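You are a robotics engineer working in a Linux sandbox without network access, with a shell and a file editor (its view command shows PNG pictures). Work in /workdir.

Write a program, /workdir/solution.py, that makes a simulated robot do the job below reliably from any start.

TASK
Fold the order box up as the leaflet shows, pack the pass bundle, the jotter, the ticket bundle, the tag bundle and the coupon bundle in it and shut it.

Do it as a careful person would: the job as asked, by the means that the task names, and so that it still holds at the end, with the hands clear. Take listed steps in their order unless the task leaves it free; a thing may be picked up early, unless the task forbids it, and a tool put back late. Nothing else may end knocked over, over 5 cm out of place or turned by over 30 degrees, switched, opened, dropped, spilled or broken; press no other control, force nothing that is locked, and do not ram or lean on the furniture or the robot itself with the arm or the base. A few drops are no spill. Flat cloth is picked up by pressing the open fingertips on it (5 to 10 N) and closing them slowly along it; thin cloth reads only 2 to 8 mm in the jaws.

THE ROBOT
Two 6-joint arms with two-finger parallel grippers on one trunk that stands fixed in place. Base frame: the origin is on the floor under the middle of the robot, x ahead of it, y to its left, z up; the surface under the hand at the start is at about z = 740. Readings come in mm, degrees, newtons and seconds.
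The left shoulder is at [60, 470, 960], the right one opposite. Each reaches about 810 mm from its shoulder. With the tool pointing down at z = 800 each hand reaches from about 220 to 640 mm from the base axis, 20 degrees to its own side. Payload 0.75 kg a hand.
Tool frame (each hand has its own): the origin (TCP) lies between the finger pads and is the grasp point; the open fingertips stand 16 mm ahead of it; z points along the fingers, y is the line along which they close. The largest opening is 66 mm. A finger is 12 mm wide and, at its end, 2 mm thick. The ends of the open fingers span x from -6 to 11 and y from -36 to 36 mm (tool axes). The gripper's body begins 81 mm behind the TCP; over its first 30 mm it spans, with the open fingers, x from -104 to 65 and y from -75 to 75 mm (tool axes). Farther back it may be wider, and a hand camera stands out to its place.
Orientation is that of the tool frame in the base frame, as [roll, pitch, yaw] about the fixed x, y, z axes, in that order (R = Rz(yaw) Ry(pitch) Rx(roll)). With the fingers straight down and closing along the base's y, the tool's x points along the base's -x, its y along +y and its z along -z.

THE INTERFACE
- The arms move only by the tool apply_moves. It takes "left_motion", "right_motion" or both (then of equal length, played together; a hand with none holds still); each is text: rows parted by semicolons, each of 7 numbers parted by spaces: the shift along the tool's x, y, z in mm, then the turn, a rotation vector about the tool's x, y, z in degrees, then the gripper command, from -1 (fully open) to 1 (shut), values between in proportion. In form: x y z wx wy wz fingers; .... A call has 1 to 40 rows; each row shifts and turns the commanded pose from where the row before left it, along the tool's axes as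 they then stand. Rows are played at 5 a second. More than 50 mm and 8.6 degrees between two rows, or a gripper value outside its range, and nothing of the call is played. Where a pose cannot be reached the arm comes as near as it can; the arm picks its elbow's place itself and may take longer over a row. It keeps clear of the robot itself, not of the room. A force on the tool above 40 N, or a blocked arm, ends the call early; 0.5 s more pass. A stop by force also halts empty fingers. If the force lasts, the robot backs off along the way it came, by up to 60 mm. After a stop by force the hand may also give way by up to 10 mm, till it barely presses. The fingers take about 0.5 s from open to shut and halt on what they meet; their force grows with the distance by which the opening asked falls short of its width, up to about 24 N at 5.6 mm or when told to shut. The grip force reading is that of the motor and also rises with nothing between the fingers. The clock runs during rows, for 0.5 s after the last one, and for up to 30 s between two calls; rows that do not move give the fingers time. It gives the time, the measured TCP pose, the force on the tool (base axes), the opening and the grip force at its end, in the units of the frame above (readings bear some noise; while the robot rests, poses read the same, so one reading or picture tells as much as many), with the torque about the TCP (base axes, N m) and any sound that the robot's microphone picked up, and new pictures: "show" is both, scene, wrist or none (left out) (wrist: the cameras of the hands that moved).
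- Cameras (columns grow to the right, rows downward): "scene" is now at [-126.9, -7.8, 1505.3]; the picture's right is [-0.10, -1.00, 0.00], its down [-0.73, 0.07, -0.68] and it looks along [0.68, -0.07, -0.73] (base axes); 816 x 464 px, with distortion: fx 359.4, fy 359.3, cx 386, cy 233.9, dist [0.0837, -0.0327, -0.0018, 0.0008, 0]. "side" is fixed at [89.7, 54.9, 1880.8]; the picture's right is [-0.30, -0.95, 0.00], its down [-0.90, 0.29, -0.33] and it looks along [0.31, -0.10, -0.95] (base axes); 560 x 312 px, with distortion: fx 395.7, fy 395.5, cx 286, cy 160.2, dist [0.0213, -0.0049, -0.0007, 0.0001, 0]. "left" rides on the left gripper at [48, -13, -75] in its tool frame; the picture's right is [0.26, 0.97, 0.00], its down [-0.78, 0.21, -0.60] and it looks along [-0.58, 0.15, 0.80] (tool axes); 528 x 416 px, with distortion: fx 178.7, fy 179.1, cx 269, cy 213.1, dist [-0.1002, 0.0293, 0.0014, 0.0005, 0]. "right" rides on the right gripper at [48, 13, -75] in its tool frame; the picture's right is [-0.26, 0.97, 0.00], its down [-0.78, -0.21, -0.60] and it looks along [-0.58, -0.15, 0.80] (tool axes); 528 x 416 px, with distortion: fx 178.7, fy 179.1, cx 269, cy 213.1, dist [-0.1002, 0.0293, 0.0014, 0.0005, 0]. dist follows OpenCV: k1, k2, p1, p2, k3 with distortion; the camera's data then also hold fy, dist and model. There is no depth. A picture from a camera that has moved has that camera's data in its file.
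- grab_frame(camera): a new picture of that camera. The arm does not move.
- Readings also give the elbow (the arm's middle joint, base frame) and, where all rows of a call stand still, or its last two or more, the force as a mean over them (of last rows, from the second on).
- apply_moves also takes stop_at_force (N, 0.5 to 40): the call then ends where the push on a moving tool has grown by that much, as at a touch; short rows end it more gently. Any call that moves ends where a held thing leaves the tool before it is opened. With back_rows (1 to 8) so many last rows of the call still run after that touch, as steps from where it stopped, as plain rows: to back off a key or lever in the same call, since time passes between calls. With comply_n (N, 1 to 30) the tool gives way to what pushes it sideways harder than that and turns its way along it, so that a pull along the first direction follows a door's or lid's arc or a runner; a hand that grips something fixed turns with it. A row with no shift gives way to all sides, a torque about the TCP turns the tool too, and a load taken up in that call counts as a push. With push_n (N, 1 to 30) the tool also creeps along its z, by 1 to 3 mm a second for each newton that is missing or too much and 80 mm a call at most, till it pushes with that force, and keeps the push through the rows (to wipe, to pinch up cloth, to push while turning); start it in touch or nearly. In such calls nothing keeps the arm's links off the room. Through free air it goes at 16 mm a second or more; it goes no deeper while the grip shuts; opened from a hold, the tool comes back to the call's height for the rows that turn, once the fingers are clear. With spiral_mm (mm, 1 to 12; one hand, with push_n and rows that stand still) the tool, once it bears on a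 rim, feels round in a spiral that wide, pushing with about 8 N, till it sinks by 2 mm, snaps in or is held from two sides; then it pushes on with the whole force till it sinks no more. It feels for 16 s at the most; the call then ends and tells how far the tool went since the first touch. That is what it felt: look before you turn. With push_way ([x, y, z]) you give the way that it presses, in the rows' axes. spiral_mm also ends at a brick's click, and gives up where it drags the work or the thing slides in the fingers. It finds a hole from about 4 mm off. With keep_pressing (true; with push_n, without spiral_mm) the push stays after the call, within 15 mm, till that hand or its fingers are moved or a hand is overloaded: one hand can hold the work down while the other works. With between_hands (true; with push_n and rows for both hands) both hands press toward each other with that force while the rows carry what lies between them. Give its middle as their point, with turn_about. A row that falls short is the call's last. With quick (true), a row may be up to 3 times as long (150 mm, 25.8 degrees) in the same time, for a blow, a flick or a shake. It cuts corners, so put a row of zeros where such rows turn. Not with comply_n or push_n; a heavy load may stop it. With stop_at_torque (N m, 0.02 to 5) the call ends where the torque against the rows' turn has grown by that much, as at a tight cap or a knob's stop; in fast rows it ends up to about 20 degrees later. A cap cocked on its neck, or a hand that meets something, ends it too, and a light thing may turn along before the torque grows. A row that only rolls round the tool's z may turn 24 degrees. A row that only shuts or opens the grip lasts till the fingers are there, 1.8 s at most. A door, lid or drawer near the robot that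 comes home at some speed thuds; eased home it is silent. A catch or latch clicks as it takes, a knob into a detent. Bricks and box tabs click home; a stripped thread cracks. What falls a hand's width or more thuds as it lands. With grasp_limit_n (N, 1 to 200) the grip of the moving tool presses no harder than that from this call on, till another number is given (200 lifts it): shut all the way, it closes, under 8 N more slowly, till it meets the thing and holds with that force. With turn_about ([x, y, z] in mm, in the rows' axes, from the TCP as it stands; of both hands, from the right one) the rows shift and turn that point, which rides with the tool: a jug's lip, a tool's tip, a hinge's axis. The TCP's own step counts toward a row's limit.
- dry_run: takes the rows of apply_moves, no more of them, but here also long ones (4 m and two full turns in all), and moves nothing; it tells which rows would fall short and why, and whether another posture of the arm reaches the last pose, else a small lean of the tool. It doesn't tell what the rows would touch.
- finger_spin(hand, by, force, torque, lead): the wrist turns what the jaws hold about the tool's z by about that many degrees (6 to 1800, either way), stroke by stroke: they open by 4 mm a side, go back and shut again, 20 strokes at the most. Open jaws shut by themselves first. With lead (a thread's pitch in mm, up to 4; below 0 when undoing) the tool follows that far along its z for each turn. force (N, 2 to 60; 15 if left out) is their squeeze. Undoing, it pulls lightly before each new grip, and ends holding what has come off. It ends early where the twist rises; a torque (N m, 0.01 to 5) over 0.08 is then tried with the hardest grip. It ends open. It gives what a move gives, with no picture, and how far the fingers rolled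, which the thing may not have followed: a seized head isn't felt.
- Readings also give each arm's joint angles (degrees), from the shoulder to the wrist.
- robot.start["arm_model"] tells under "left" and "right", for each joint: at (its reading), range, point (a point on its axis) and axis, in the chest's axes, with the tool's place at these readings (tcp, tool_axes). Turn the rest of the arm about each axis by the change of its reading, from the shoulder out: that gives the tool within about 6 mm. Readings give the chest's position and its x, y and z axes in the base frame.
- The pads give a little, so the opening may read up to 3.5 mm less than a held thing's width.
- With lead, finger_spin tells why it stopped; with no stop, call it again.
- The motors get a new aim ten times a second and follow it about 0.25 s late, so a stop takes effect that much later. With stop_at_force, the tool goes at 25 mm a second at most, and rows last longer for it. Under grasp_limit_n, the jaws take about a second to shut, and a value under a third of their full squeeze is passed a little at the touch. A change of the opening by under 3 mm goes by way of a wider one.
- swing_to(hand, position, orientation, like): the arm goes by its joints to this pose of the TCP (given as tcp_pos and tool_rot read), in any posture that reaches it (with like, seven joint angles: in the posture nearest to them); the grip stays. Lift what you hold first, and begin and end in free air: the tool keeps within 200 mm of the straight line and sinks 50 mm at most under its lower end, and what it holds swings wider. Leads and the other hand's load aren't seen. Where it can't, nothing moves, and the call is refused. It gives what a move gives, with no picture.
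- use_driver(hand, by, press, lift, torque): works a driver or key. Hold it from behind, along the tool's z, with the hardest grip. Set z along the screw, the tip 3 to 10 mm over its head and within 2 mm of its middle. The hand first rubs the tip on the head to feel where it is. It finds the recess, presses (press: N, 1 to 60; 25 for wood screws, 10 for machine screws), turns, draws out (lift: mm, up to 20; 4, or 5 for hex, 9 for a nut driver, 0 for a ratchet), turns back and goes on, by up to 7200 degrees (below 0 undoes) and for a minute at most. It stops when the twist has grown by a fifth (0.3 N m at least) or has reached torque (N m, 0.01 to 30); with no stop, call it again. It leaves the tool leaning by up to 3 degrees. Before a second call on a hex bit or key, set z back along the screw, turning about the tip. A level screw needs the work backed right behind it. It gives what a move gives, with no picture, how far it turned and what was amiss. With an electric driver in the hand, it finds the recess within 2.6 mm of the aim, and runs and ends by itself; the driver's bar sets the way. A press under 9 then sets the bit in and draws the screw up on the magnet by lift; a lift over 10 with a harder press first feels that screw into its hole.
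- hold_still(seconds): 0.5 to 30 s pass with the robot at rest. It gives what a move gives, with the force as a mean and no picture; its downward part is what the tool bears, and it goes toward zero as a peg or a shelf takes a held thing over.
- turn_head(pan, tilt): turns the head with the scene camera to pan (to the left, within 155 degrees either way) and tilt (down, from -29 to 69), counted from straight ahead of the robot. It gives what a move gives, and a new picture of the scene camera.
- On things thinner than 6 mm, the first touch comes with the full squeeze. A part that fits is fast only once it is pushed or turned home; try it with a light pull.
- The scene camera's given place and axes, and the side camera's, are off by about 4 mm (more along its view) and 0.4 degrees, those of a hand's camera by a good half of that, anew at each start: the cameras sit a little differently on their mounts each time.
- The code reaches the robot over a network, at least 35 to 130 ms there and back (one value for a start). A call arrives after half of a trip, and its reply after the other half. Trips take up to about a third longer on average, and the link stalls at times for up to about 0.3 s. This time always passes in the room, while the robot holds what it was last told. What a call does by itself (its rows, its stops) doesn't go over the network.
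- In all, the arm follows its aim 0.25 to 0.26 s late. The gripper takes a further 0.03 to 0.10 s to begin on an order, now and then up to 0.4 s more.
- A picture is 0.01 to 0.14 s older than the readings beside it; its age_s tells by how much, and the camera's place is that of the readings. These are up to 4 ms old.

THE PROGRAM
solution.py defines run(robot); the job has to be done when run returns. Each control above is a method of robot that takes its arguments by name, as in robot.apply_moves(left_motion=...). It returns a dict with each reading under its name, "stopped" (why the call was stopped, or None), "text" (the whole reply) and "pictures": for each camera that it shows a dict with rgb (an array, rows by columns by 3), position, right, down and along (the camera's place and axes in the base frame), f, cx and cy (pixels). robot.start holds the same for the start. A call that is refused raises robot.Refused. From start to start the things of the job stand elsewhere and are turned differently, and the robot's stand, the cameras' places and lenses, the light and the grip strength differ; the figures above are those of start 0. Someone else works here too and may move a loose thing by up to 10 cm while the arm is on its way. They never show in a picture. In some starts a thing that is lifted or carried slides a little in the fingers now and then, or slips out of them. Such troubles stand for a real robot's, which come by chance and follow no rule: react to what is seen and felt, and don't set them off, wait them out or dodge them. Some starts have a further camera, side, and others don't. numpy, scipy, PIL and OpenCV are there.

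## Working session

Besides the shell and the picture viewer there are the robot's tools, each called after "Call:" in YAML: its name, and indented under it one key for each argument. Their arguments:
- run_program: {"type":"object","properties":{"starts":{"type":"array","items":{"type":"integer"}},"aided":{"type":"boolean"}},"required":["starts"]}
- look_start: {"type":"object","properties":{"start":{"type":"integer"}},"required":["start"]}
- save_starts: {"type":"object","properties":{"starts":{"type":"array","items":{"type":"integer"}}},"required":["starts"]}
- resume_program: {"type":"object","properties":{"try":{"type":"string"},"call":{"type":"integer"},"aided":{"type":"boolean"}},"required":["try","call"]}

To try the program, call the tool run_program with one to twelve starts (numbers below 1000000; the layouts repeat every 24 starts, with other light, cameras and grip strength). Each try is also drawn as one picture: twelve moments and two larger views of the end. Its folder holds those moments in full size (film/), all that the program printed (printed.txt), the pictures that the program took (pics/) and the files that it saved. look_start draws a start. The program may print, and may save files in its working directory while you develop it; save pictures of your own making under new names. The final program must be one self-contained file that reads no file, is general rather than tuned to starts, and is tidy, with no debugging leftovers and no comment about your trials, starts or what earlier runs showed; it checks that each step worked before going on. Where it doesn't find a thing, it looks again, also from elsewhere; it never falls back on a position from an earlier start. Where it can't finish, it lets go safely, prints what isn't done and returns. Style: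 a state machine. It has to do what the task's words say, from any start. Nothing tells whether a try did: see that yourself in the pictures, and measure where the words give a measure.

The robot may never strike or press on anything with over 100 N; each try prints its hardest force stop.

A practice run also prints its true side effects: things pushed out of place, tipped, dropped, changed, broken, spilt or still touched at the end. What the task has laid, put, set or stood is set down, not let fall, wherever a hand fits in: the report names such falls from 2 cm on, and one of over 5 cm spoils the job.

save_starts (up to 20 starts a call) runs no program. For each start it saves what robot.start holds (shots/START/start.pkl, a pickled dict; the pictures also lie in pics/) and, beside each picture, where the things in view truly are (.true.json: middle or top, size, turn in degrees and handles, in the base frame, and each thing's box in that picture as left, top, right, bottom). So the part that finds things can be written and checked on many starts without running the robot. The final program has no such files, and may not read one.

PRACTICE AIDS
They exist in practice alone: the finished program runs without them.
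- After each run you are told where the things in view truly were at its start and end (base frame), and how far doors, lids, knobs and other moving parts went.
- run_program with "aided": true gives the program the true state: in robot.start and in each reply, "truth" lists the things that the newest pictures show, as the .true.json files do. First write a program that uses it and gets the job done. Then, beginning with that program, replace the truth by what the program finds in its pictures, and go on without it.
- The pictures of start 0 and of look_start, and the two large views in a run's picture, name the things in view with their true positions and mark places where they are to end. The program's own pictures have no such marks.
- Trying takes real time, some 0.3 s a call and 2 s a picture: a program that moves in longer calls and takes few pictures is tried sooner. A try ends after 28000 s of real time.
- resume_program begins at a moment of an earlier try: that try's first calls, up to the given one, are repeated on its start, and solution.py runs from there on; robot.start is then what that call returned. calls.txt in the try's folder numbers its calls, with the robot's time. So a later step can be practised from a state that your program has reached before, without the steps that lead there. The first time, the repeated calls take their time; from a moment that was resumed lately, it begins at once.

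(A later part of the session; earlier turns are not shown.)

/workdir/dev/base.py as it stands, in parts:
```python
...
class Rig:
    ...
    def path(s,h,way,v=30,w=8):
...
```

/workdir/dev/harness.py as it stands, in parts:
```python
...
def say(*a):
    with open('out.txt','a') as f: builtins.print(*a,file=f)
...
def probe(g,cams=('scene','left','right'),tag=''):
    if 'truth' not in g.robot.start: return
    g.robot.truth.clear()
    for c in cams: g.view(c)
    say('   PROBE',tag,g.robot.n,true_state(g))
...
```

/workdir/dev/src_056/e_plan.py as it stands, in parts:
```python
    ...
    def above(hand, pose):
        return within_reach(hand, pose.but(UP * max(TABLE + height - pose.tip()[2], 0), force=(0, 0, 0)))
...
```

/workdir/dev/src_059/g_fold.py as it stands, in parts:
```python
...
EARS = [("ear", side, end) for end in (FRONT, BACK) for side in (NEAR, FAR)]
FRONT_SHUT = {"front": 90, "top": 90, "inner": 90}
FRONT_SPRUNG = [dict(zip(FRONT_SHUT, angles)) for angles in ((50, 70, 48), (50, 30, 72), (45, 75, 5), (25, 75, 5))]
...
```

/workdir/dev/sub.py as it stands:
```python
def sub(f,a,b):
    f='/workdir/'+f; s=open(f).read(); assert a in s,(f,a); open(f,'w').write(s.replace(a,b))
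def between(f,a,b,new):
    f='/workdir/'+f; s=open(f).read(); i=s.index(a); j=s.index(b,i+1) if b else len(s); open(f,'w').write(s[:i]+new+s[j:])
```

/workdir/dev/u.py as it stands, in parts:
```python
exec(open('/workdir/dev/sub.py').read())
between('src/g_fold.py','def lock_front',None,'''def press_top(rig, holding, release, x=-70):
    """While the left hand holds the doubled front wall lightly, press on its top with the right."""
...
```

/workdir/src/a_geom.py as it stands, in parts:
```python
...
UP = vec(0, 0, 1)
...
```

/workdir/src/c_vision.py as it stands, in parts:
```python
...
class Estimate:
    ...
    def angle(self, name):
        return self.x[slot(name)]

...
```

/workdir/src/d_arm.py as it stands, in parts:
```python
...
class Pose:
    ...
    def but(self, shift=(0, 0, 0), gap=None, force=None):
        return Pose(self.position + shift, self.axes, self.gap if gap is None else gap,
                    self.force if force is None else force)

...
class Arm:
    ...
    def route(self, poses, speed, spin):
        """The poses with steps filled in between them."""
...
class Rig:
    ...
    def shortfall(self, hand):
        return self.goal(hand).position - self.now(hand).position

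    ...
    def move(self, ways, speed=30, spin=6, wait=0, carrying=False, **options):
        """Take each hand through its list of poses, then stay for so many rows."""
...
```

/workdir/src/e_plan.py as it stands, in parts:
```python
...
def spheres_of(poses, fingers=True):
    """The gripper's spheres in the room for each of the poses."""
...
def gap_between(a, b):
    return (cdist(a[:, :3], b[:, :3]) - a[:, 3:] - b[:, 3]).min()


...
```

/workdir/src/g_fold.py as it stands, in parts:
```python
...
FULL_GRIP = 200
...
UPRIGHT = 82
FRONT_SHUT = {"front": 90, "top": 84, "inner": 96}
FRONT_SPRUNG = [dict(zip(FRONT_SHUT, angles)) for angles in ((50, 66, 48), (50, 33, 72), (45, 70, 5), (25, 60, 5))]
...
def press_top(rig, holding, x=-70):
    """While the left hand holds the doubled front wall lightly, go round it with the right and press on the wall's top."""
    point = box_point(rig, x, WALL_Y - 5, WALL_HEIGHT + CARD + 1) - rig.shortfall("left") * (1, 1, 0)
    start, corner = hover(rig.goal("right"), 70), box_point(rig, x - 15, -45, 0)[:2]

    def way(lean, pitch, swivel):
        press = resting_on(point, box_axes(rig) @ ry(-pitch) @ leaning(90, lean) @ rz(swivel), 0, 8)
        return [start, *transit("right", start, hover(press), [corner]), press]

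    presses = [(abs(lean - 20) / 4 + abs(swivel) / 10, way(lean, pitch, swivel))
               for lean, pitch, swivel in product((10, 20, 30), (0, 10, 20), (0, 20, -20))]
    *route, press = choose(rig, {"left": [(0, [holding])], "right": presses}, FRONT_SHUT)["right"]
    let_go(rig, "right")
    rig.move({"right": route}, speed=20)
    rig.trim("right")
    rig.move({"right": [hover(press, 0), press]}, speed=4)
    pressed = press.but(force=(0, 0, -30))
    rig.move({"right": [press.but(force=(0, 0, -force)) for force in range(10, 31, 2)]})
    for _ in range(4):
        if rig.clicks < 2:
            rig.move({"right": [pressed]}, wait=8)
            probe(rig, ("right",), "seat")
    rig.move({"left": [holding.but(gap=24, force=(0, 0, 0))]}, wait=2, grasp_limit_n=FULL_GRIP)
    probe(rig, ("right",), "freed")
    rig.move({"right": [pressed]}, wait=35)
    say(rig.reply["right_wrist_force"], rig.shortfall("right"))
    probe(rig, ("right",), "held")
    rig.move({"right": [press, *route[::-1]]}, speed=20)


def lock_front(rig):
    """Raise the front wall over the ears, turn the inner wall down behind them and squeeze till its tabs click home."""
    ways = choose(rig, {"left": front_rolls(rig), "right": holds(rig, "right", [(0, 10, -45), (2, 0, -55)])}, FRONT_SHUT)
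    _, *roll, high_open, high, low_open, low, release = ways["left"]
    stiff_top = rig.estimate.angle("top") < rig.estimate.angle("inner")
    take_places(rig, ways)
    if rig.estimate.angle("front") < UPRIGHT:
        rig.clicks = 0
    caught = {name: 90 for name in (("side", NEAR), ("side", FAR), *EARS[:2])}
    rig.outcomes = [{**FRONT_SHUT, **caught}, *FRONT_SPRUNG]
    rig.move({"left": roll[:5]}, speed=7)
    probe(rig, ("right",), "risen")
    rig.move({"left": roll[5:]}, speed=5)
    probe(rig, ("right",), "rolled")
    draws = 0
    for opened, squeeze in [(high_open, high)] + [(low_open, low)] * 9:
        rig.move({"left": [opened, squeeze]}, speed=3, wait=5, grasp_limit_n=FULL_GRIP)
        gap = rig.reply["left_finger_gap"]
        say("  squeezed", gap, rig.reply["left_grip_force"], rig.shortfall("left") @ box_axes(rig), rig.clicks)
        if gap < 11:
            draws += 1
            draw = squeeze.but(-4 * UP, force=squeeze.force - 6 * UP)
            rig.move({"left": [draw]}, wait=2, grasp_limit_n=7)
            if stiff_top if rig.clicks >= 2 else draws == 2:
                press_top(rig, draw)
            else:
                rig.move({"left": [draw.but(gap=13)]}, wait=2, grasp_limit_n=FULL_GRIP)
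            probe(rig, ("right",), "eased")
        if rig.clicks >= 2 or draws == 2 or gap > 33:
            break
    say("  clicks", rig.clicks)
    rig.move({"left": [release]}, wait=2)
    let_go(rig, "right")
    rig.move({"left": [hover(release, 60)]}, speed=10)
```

Call:
resume_program:
  try: "061_start24"
  call: 260
  aided: true

```text
start 24: the program ran to its end; ended at 551 s after 49 calls; force stops 0; side effects: none; picture: runs/071_start24/film.png
truly, at the start (base frame, mm): order box middle [429.0, -9.0, 741.0], turned -164.0 degrees; pass bundle middle [344.0, 384.0, 748.0], turned 69.0 degrees; order box inside top [430.0, -11.0, 743.0], turned -164.0 degrees; jotter middle [547.0, 389.0, 748.0], turned 61.0 degrees; ticket bundle middle [256.0, -279.0, 748.0], turned 95.0 degrees; tag bundle middle [353.0, -396.0, 748.0], turned -115.0 degrees; coupon bundle middle [571.0, -435.0, 748.0], turned -55.0 degrees; order box right back ear middle [344.0, -155.0, 741.0], turned to 0.0 degrees (shut 90.0, open 0.0); order box right lid wing middle [386.0, -264.0, 741.0], turned to 0.0 degrees (shut 90.0, open 0.0); order box back wall middle [462.0, -122.0, 741.0], turned to -0.0 degrees (shut 90.0, open 0.0); order box wall top middle [389.0, 131.0, 741.0], turned to -0.0 degrees (shut 90.0, open 0.0); order box lid middle [493.0, -230.0, 741.0], turned to 0.0 degrees (shut 90.0, open 0.0); order box front wall middle [397.0, 103.0, 741.0], turned to -0.0 degrees (shut 90.0, open 0.0); order box right front ear middle [279.0, 70.0, 741.0], turned to -0.0 degrees (shut 90.0, open 0.0); order box inner wall middle [381.0, 158.0, 741.0], turned to -0.0 degrees (shut 90.0, open 0.0); order box right side middle [312.0, -43.0, 741.0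], turned to 0.0 degrees (shut 90.0, open 0.0)
truly, at the end (base frame, mm): order box middle [394.0, 0.0, 741.0], turned -178.0 degrees; pass bundle middle [344.0, 384.0, 748.0], turned 69.0 degrees; order box inside top [394.0, -2.0, 743.0], turned -178.0 degrees; jotter middle [547.0, 389.0, 748.0], turned 61.0 degrees; ticket bundle middle [322.0, -492.0, 748.0], turned -5.0 degrees; tag bundle middle [439.0, -452.0, 748.0], turned -178.0 degrees; coupon bundle middle [571.0, -435.0, 748.0], turned -55.0 degrees; order box lid flap middle [404.0, -337.0, 742.0], turned to 0.4 degrees (shut 90.0, open 0.0); order box right lid wing middle [289.0, -236.0, 742.0], turned to 0.4 degrees (shut 90.0, open 0.0); order box lid middle [401.0, -230.0, 742.0], turned to -0.0 degrees (shut 90.0, open 0.0); order box left lid wing middle [513.0, -230.0, 742.0], turned to 0.4 degrees (shut 90.0, open 0.0); order box wall top middle [391.0, 88.0, 792.0], turned to 92.6 degrees (shut 90.0, open 0.0); order box right back ear middle [328.0, -96.0, 767.0], turned to 79.7 degrees (shut 90.0, open 0.0); order box right front ear middle [324.0, 86.0, 767.0], turned to 89.6 degrees (shut 90.0, open 0.0); order box front wall middle [391.0, 91.0, 767.0], turned to 89.5 degrees (shut 90.0, open 0.0); order box back wall middle [397.0, -118.0, 742.0], turned to 0.0 degrees (shut 90.0, open 0.0)
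truly, parts that move: order box right back ear turns from 90 (shut) to 0 (open) degrees: 0 at the start, 0 to 80 on the way, 79.7 at the end; order box right lid wing turns from 90 (shut) to 0 (open) degrees: 0 at the start, 0 to 0.5 on the way, 0.4 at the end; order box back wall turns from 90 (shut) to 0 (open) degrees: -0 at the start, -0.1 to 0.2 on the way, 0 at the end; order box wall top turns from 90 (shut) to 0 (open) degrees: -0 at the start, -0 to 94 on the way, 92.6 at the end; order box lid turns from 90 (shut) to 0 (open) degrees: 0 at the start, -0.1 to 0 on the way, -0 at the end; order box front wall turns from 90 (shut) to 0 (open) degrees: -0 at the start, -0.1 to 90.6 on the way, 89.5 at the end; order box right front ear turns from 90 (shut) to 0 (open) degrees: -0 at the start, -0 to 90.4 on the way, 89.6 at the end; order box inner wall turns from 90 (shut) to 0 (open) degrees: -0 at the start, -0 to 125.3 on the way, 86.6 at the end
```

```bash
cd /workdir && dev/r.sh 071 24 'PROBE|squeezed|heard|^\[' 1 20; python3 - <<'E'
import sys; sys.path.insert(0,'dev')
from sub import *
f='src/g_fold.py'
between(f,'    pressed = press.but(force=(0, 0, -30))','def lock_front','''    rig.move({"right": [press.but(force=(0, 0, -force)) for force in range(10, 27, 2)]})
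    for force in (26, 28, 30, 30):
        if rig.clicks < 2:
            rig.move({"right": [press.but(force=(0, 0, -force))]}, wait=8)
    probe(rig, ("right",), "seat")
    rig.move({"left": [holding.but(gap=24, force=(0, 0, 0))]}, wait=2, grasp_limit_n=FULL_GRIP)
    rig.move({"right": [press.but(force=(0, 0, -26))]}, wait=35)
    say("  pressed", rig.reply["right_wrist_force"], rig.shortfall("right"))
    probe(rig, ("right",), "held")
    rig.move({"right": [press, *route[::-1]]}, speed=20)


''')
sub(f,'''    stiff_top = rig.estimate.angle("top") < rig.estimate.angle("inner")
''','')
between(f,'        if gap < 11:','    say("  clicks"','''        if gap > 33:
            break
        if gap < 11:
            draws += 1
            draw = squeeze.but(-4 * UP, force=squeeze.force - 6 * UP)
            rig.move({"left": [draw]}, wait=2, grasp_limit_n=7)
            if rig.clicks >= 2 or draws == 2:
                press_top(rig, draw)
                break
            rig.move({"left": [draw.but(gap=13)]}, wait=2, grasp_limit_n=FULL_GRIP)
''')
sub(f,'FRONT_SHUT = {"front": 90, "top": 84, "inner": 96}','FRONT_SHUT = {"front": 90, "top": 90, "inner": 90}')
sub(f,'''"""While the left hand holds the doubled front wall lightly, go round it with the right and press on the wall's top."""''','''"""While the left hand holds the doubled front wall lightly, go round it with the right and press the tabs home from above."""''')
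E
cat src/c_vision.py src/c_wbundles.py
```

```text
 PROBE lifted 266 || (394 2 2) F52 T5 I44 SS Enf84 Eff85 Enb80
 PROBE risen 278 || (395 2 1) F90 T7 I74 Sn86 E
 PROBE rolled 281 || (395 2 1) F90 T13 I125 Sf86 E
 squeezed 9.8 27.3 [0.2 2.1 -6.9] 0
 PROBE eased 285 || (395 6 2) F90 T53 I120 Sf88 E
 squeezed 8.1 26.5 [3.6 4.2 -1.8] 0
291 t520 r tip [-72. 83.9 55.5] err [0.3 -1.1 -1.2] 0.3 F [4.1 7.2 34.1] gap 0.0 24.3 ['heard: click, click']
 PROBE freed 293 || (394 0 2) F91 T86 I95 SS E
[2.1, 4.5, 36.3] [-0.2 2.4 2.7]
 PROBE held 295 || (394 0 2) F90 T94 I86 SS E
 PROBE eased 297 || (394 0 2) F90 T93 I87 Sf90 E
# ------------------------------------------------------------------ seeing

class View:
    """One picture with its camera's data and the arms' readings."""

    def __init__(self, camera, picture, reply):
        self.camera = camera
        self.rgb = np.asarray(picture["rgb"])
        self.position = np.array(picture["position"], float)
        self.axes = np.array([picture["right"], picture["down"], picture["along"]], float).T
        self.focal = vec(picture["f"], picture.get("fy", picture["f"]))
        self.centre = vec(picture["cx"], picture["cy"])
        self.dist = picture.get("dist", [0] * 5)
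        self.tools = {hand: read_pose(reply, hand) for hand in HANDS}
        self.joints = {hand: joint_angles(hand, *self.tools[hand]) for hand in HANDS}
        self.gaps = {hand: reply[hand + "_finger_gap"] for hand in HANDS}
        smooth = cv2.GaussianBlur(self.rgb.astype(np.float32), (0, 0), 0.7)
        self.light = smooth.mean(2)
        self.warmth = (smooth[..., 0] - smooth[..., 2]) / (3 * self.light + 30)
        self.black = np.float32((self.light < 0.3 * np.percentile(self.light, 80)) & (self.warmth < 0.07))

    def project(self, pose, points):
        local = (points - pose[0]) @ pose[1]
        depth = np.maximum(local[..., 2], 1)
        x, y = local[..., 0] / depth, local[..., 1] / depth
        k1, k2, p1, p2, k3 = self.dist
        r2 = np.minimum(x * x + y * y, 5)
        scale = 1 + r2 * (k1 + r2 * (k2 + r2 * k3))
        u = x * scale + 2 * p1 * x * y + p2 * (r2 + 2 * x * x)
        v = y * scale + 2 * p2 * x * y + p1 * (r2 + 2 * y * y)
        return np.stack([u, v], -1) * self.focal + self.centre

    def shows(self, pose, points, border=4):
        pixels = self.project(pose, points)
        size = vec(*self.light.shape[::-1])
        ahead = unit(points - pose[0]) @ pose[1][:, 2] > 0.45
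        return ahead & (pixels > border).all(-1) & (pixels < size - 1 - border).all(-1)


def sample(image, pixels):
    return map_coordinates(image, [pixels[..., 1], pixels[..., 0]], order=1, mode="nearest")


def hand_spheres(gap):
    """The gripper as spheres (x, y, z, radius) in its tool frame."""
    spheres = [(0, y, -93, 24) for y in (-60, -30, 0, 30, 60)]
    spheres += [(0, 0, z, 38) for z in (-120, -155, -190)]
    spheres += [(-50, 0, -120, 24), (-84, 0, -116, 30)]
    for s in (-1, 1):
        for z in (13, 7, 0, -8, -17, -27, -38, -50, -65):
            taper = min(16 - z, 70) / 74
            spheres.append((3, s * (gap / 2 + 1 + 8 * taper), z, 5.5 + 15 * taper))
    return np.array(spheres, float)


PLACE, ANGLES = slice(0, 3), slice(3, 17)
ARM = {"left": slice(17, 26), "right": slice(26, 35)}
MOUNT = {"left": slice(35, 41), "right": slice(41, 47), "scene": slice(47, 53), "side": slice(53, 59)}
JITTER = vec(0.15, 0.15, 0.15, 0.06, 0.06, 0.06)
EDGE_NOISE, EDGE_BIAS = 0.8, 0.5


def slot(name):
    return 2 + NAMES.index(name)


class Estimate:
    """Box place, crease angles and the errors of arms and cameras, with their covariance.

    It is kept up to date by fitting the model's outline to the card's outline in pictures.
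    """

    def __init__(self):
        self.x = np.zeros(59)
        self.x[:2] = 400, 40
        spread = np.zeros(59)
        spread[PLACE] = 10, 10, 3
        spread[ANGLES] = 0.05
        for hand in HANDS:
            spread[ARM[hand]] = 1.2, 0.6, 0.6, 2.5, 2.5, 2.5, 1.5, 1.5, 1.2
            spread[MOUNT[hand]] = 1.5, 1.5, 2.5, 0.2, 0.2, 0.2
        for camera in ("scene", "side"):
            spread[MOUNT[camera]] = 3, 3, 6, 0.35, 0.35, 0.35
        self.cov = np.diag(spread**2)

    def take(self, other):
        self.x, self.cov = other.x.copy(), other.cov.copy()
        return self

    def angle(self, name):
        return self.x[slot(name)]

    def suppose(self, name, angle, spread):
        """Take a crease to be at this angle, give or take the spread."""
        i = slot(name)
        self.x[i] = angle
        self.cov[i, :] = self.cov[:, i] = 0
        self.cov[i, i] = spread**2

    def supposing(self, angles):
        """A copy in which the creases have about these angles."""
        trial = Estimate().take(self)
        for name, angle in angles.items():
            trial.suppose(name, angle, 8)
        return trial

    def settle(self):
        """Take the creases to stay as they are."""
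        for name in NAMES[1:]:
            self.suppose(name, self.angle(name), 0.05)

    def loosen(self, shift, yaw):
        """Allow for the box having slid and turned."""
        self.cov[PLACE, PLACE] += np.diag([shift**2, shift**2, yaw**2])

    def frames(self, x=None):
        x = self.x if x is None else x
        return panel_frames(x[PLACE], x[ANGLES])

    def arm(self, hand, joints, x=None):
        """Where the tool and the joints truly are at these joint readings."""
        error = (self.x if x is None else x)[ARM[hand]]
        position, axes, points, _ = chain(hand, joints + error[:6])
        return position + error[6:], axes, points + error[6:]

    def reading(self, hand, position, axes):
        """The joint readings at which the tool truly has this pose."""
        error = self.x[ARM[hand]]
        return joint_angles(hand, position - error[6:], axes) - error[:6]

    def camera(self, view, x=None, jitter=np.zeros(6)):
        x = self.x if x is None else x
        position, axes = view.position, view.axes
        if view.camera in HANDS:
            read_position, read_axes = view.tools[view.camera]
            true_position, true_axes, _ = self.arm(view.camera, view.joints[view.camera], x)
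            change = true_axes @ read_axes.T
            position, axes = true_position + change @ (position - read_position), change @ axes
        error = x[MOUNT[view.camera]] + jitter
        return position + axes @ error[:3], axes @ turn(error[3:])

    def robot_hides(self, view, eye, points, margin):
        """Which points lie behind (or in line with) a part of the robot."""
        spheres = []
        for hand in HANDS:
            position, axes, joints = self.arm(hand, view.joints[hand])
            local = hand_spheres(view.gaps[hand])
            if hand == view.camera:
                local = local[local[:, 2] > -70]
            else:
                local = np.vstack([local, (50, 0, -80, 30)])
                local[:, 3] += margin
                for a, b in (joints[1:3], joints[2:4]):
                    spheres += [(*(a + (b - a) * t), 42 + margin) for t in np.linspace(0, 1, 8)]
            spheres += list(np.c_[position + local[:, :3] @ axes.T, local[:, 3] + 1])
        spheres = np.array(spheres)
        centres = spheres[:, :3] - eye
        along = unit(points - eye) @ centres.T
        miss = (centres**2).sum(1) - along**2
        return ((along > 0) & (miss < spheres[:, 3]**2)).any(1)

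    def outline(self, view, x, jitter, reach):
        """The model's edge points that this view should show against something other than card."""
        frames = self.frames(x)
        pose = self.camera(view, x, jitter)
        axes = np.array([frames[name][0] for name in NAMES])[RIM_PANEL]
        origins = np.array([frames[name][1] for name in NAMES])[RIM_PANEL]
        carry = lambda v: np.einsum("nij,nj->ni", axes, v)
        normals, faces = carry(RIM_NORMAL), axes[:, :, 2]
        sight = unit(pose[0] - origins - carry(RIM_POINT))
        facing, edge_on = (faces * sight).sum(1), (normals * sight).sum(1)
        local = RIM_POINT - np.outer(np.sign(facing * edge_on), UP) * CARD / 2
        points = origins + carry(local)
        tangents = np.cross(faces, normals)
        outward = unit(np.cross(tangents, sight))
        outward *= np.sign((outward * normals).sum(1))[:, None]
        keep = view.shows(pose, points)
        scale = np.linalg.norm(points - pose[0], axis=1)[:, None] / view.focal[0]
        for step in (1.5, 2 + reach / 2):
            rays = unit(points + outward * (0.7 + scale * step) - pose[0])
            keep &= np.isinf(card_depth(frames, pose[0], rays))
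        keep &= ~self.robot_hides(view, pose[0], points, 4 + reach / 2)
        keep &= (points[:, 0] - 180) * (pose[0][2] - 833) > (180 - pose[0][0]) * (833 - points[:, 2])
        pixels = view.project(pose, points)
        across = unit(view.project(pose, points + tangents) - pixels)[:, ::-1] * [1, -1]
        across *= np.sign((across * (view.project(pose, points + outward) - pixels)).sum(1))[:, None]
        keep &= sample(view.black, pixels - across * 2) + sample(view.black, pixels - across * (2 + reach)) < 1.5
        return RIM_PANEL[keep], local[keep], pixels[keep], across[keep]

    @staticmethod
    def edge_offsets(view, pixels, across, reach):
        """How far out along each normal the card ends, and whether an edge was found there."""
        steps = np.arange(-reach - 1, reach + 1.01, 0.5)
        profile = sample(view.warmth, pixels[:, None] + steps[:, None] * across[:, None])
        drop = profile[:, :-4] - profile[:, 4:]
        steps = steps[2:-2]
        best = (drop * (1 - 0.4 * (steps / reach)**2)).argmax(1)
        peak = drop[np.arange(len(best)), best]
        weight = np.maximum(drop - 0.6 * peak[:, None], 0) * (abs(steps - steps[best, None]) <= 2)
        offsets = (weight * steps).sum(1) / (weight.sum(1) + 1e-9) + EDGE_BIAS
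        return offsets, (peak > 0.03) & (best > 0) & (best < len(steps) - 1)

    def fit(self, views, reaches=(8, 5, 3, 3)):
        """Fit the estimate to the views; gives the share of the outline that then matches."""
        size = len(self.x)
        total = size + 6 * len(views)
        prior = np.zeros((total, total))
        prior[:size, :size] = np.linalg.inv(self.cov)
        prior[size:, size:] = np.diag(np.tile(JITTER, len(views))**-2.0)
        mean = np.r_[self.x, np.zeros(total - size)]
        state = mean.copy()
        for reach in reaches:
            terms = [self.linearise(view, state, size + 6 * k, reach) for k, view in enumerate(views)]
            slopes, offsets, found = (np.concatenate(part) for part in zip(*terms))
            step = np.zeros(total)
            for width in (reach, reach / 2, reach / 4, max(reach / 6, 0.6)):
                misses = offsets - slopes @ step
                weights = found / (1 + (misses / width)**2)**2 / EDGE_NOISE**2
                information = prior + slopes.T @ (slopes * weights[:, None])
                step = np.linalg.solve(information, slopes.T @ (weights * offsets) + prior @ (mean - state))
            state += step
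            self.x = state[:size].copy()
        self.cov = np.linalg.inv(information)[:size, :size]
        self.hits = np.sum(found & (abs(misses) < 1.5))
        self.misses = len(found) - self.hits
        return self.hits / (len(found) + 1)

    def linearise(self, view, state, first, reach):
        """Edge offsets in one view and their slopes by the state."""
        size, own = len(self.x), slice(first, first + 6)
        panel, local, pixels, across = self.outline(view, state[:size], state[own], reach)

        def placed(s):
            frames = self.frames(s)
            axes = np.array([frames[name][0] for name in NAMES])[panel]
            return np.array([frames[name][1] for name in NAMES])[panel] + np.einsum("nij,nj->ni", axes, local)

        points, pose = placed(state), self.camera(view, state, state[own])
        parts = [PLACE, ANGLES, MOUNT[view.camera], own, ARM.get(view.camera, slice(0, 0))]
        slopes = np.zeros((len(panel), len(state)))
        for i in np.r_[tuple(parts)]:
            nudged = state.copy()
            nudged[i] += 0.01
            if i < ANGLES.stop:
                moved = view.project(pose, placed(nudged))
            else:
                moved = view.project(self.camera(view, nudged, nudged[own]), points)
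            slopes[:, i] = ((moved - pixels) * across).sum(1) / 0.01
        return (slopes, *self.edge_offsets(view, pixels, across, reach))


def top_view(estimate, view, height, xs, ys):
    """The picture redrawn on a level plane (rows along x), and where the plane is seen."""
    points = np.stack([*np.meshgrid(xs, ys, indexing="ij"), np.full((len(xs), len(ys)), height)], -1)
    pose = estimate.camera(view)
    pixels = view.project(pose, points).astype(np.float32)
    seen = view.shows(pose, points, 1)
    seen &= ~estimate.robot_hides(view, pose[0], points.reshape(-1, 3), 8).reshape(seen.shape)
    seen &= (points[..., 0] - 180) * (pose[0][2] - 833) > (180 - pose[0][0]) * (833 - height)
    return cv2.remap(view.rgb, pixels[..., 0], pixels[..., 1], cv2.INTER_LINEAR).astype(np.float32), seen


def find_box(estimate, view, yaws):
    """Place (x, y, yaw) at which the box, folded as estimated, best covers the card seen in a wide view."""
    cell = 5.0
    xs, ys = np.arange(-200, 1100, cell), np.arange(-750, 750, cell)
    rgb, seen = top_view(estimate, view, TABLE, xs, ys)
    warmth = (rgb[..., 0] - rgb[..., 2]) / (rgb.sum(2) + 30)
    middle = seen & (abs(xs - 430) < 200)[:, None] & (abs(ys) < 450)
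    table, card = np.percentile(warmth[middle], (25, 90))
    vote = np.float32((np.clip((warmth - table) / (card - table), 0, 1) * 2 - 1) * seen)
    eye, centre = estimate.camera(view)[0], estimate.x[:2]
    best = (-1, None)
    for yaw in yaws:
        inside = np.zeros((161, 161), np.uint8)
        for name, (axes, origin) in panel_frames((*centre, yaw), estimate.x[ANGLES]).items():
            rays = origin + PANELS[name].corners @ axes[:, :2].T - eye
            shadow = eye[:2] + rays[:, :2] * (TABLE - eye[2]) / rays[:, 2:]
            cv2.fillConvexPoly(inside, np.int32(((shadow - centre) / cell + 80)[:, ::-1] * 16), 1, shift=4)
        shape = np.float32(2.0 * inside - cv2.dilate(inside, np.ones((9, 9), np.uint8)))
        scores = cv2.matchTemplate(vote, shape, cv2.TM_CCORR)
        i, j = np.unravel_index(scores.argmax(), scores.shape)
        score = scores[i, j] / abs(shape).sum()
        if score > best[0]:
            best = score, vec(xs[i + 80], ys[j + 80], wrap(yaw))
    return best[1]


# ----------------------------------------------------- seeing the bundles
# Colours are differences from the table's, on the scales of log_colours().

BUNDLE_HEIGHT = 16.0
BUNDLES = {
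    "pass bundle": (89, 51, (-0.28, 0.02, -0.05, 0.12)),
    "jotter": (89, 51, (0.04, 0.02, 0.13, 0.2)),
    "ticket bundle": (90, 45, (0.13, -0.36, -0.02, 0.12)),
    "tag bundle": (80, 45, (0.46, 0.52, 0.02, 0.12)),
    "coupon bundle": (80, 40, (0.03, 0.44, -0.08, 0.12)),
}
BAND_COLOUR = (0.46, 0.22, -0.07, 0.03)
ON_TABLE = (0, 0, -0.03, 0.07), (1, 1, 1, 0.8)            # the ground's colour, and the scales' weights
ON_CARD = (0.5, 0.14, -0.45, 0), (1, 1, 0.35, 0)


def log_colours(rgb, cell):
    """Warmth, greenness, lightness and fine print; a colour cast only adds a constant to them."""
    r, g, b = np.moveaxis(np.log(rgb + 10), -1, 0)
    light = (r + g + b) / 3
    size = 2 * int(5 / cell) + 1
    strokes = cv2.morphologyEx(light, cv2.MORPH_BLACKHAT, np.ones((size, size), np.uint8))
    return np.stack([r - b, 1.2 * (2 * g - r - b), 0.8 * (light + strokes),
                     cv2.GaussianBlur(np.minimum(3 * strokes, 0.5), (0, 0), 4 / cell)])


def bundle_regions(name, offsets, cell, parallax):
    """Soft masks of the ground round a bundle, its top, its band and the sides that show, in its own axes."""
    length, width, _ = BUNDLES[name]

    def patch(middle, *half):
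        return np.clip((half - abs(offsets - middle)) / cell + 0.5, 0, 1).prod(-1)

    top, band = patch(0, length / 2, width / 2), patch((0.277 * length, 0), 0.1 * length, width / 2)
    whole, around = (np.max([patch(t * parallax, length / 2 + rim, width / 2 + rim) for t in (0, 0.5, 1)], 0)
                     for rim in (0, 10))
    return np.float32([around - whole, top - band, band, whole - top])


def match_bundle(estimate, view, name, centre, reach, cell, yaws, floor=0.0, ground=ON_TABLE):
    """The place (x, y, yaw) within reach of the centre where the bundle matches best, and how well (0 to 1)."""
    eye = estimate.camera(view)[0]
    parallax = (eye[:2] - centre[:2]) * min(BUNDLE_HEIGHT / (eye[2] - TABLE - floor), 0.2)
    pad = int((68 + np.linalg.norm(parallax)) / cell)
    xs, ys = (c + cell * np.arange(-int(reach / cell) - pad, int(reach / cell) + pad + 1) for c in centre[:2])
    rgb, seen = top_view(estimate, view, TABLE + floor + BUNDLE_HEIGHT, xs, ys)
    seen &= cv2.blur(rgb.mean(2), (3, 3)) > 0.18 * np.percentile(view.light, 75)
    colours = log_colours(rgb, cell) * seen * np.reshape(ground[1], (4, 1, 1))
    shape = [next_fast_len(n) for n in seen.shape]
    layers = rfft2(np.float32([seen, (colours**2).sum(0), *colours]), shape)
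    colour = BUNDLES[name][2]
    palette = np.float32([ground[0], colour, BAND_COLOUR, (*colour[:2], colour[2] - 0.3, 0.15)]) * np.float32(ground[1])
    expected = palette[1:3] - palette[0]
    offsets = np.stack(np.meshgrid(*[cell * np.arange(pad, -pad - 1, -1)] * 2, indexing="ij"), -1)
    best = vec(*centre[:2], 0), 0.0
    for yaw in yaws:
        own = rz(yaw)[:2, :2]
        regions = bundle_regions(name, offsets @ own, cell, parallax @ own)
        sums = irfft2(rfft2(regions, shape)[:, None] * layers, shape)[..., 2 * pad:len(xs), 2 * pad:len(ys)]
        counts, count = sums[:, 0], sums[:, 0].sum(0) + 1
        shown, drawn = sums[:, 2:].sum(0), np.tensordot(palette.T, counts, 1)
        shared = np.tensordot(palette, sums[:, 2:], 2) - (shown * drawn).sum(0) / count
        spread = sums[:, 1].sum(0) + np.tensordot((palette**2).sum(1), counts, 1) - (shown**2 + drawn**2).sum(0) / count
        means = sums[:3, 2:] / (counts[:3, None] + 1)
        steps = means[1:] - means[0]
        likeness = np.tensordot(expected, steps, 2) / np.sqrt((expected**2).sum() * (steps**2).sum((0, 1)) + 1e-6)
        visible = np.min(counts[:3] / regions[:3].sum((1, 2))[:, None, None], 0)
        scores = 2 * shared / (spread + 0.1) * np.maximum(likeness, 0)**4 * np.clip(visible / 0.45, 0, 1)
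        i, j = np.unravel_index(scores.argmax(), scores.shape)
        if scores[i, j] > best[1]:
            best = vec(xs[i + pad], ys[j + pad], yaw), scores[i, j]
    return best


def spot_bundle(estimate, view, name, centres, reach, yaws, **where):
    """Search coarsely round each of the centres, then finely."""
    place, _ = max((match_bundle(estimate, view, name, centre, reach, 4.0, yaws, **where) for centre in centres),
                   key=lambda found: found[1])
    return match_bundle(estimate, view, name, place, 7, 1.0, place[2] + np.arange(-12, 13, 2), **where)
```

```bash
cd /workdir && python3 - <<'E'
import sys; sys.path.insert(0,'dev')
from sub import *
between('src/e_plan.py','    pairs = [(left[0]','def within_reach','''    pairs = [(left[0] + right[0] + 2 * min(gap_between(a, b), 25), left[1], right[1])
             for left, a in zip(best["left"], shapes["left"]) for right, b in zip(best["right"], shapes["right"])]
    _, left, right = max(pairs, key=lambda pair: pair[0])
    say("  choose", round(_), round(gap_between(spheres_of(left), spheres_of(right))))
    return {"left": left, "right": right}


''')
E
python3 dev/b.py full.py; cat dev/ps.py
```

```text
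import sys,glob,re
rows=[]
for d in sorted(sum([glob.glob('/workdir/runs/%s_*'%r) for r in sys.argv[1:]],[])):
    L=open(d+'/out.txt').read().split('\n')
    for i,l in enumerate(L):
        if l.startswith('  pinch ') and L[i+1].startswith('  pinched') and L[i+2].startswith('  tipped'):
            name=l[8:l.index('[')].replace("'",'').replace(' ',''); v=lambda s:[float(x) for x in re.search(r'\[(.*?)\]',s)[1].split()]
            a,b=v(l),v(L[i+1]); k=1 if name in('top','flap') else 0
            tq=float(l.split('tq')[1]) if 'tq' in l else 0; t=L[i+2].split()
            rows.append((name,'%s:%+.1f/%+.0f/%.0f%s'%(d[-2:],tq,b[k]-a[k],float(t[1]),'' if float(t[2])>1.5 else 'X')))
for n in sorted({r[0] for r in rows}): print(n,' '.join(r[1] for r in rows if r[0]==n))
```

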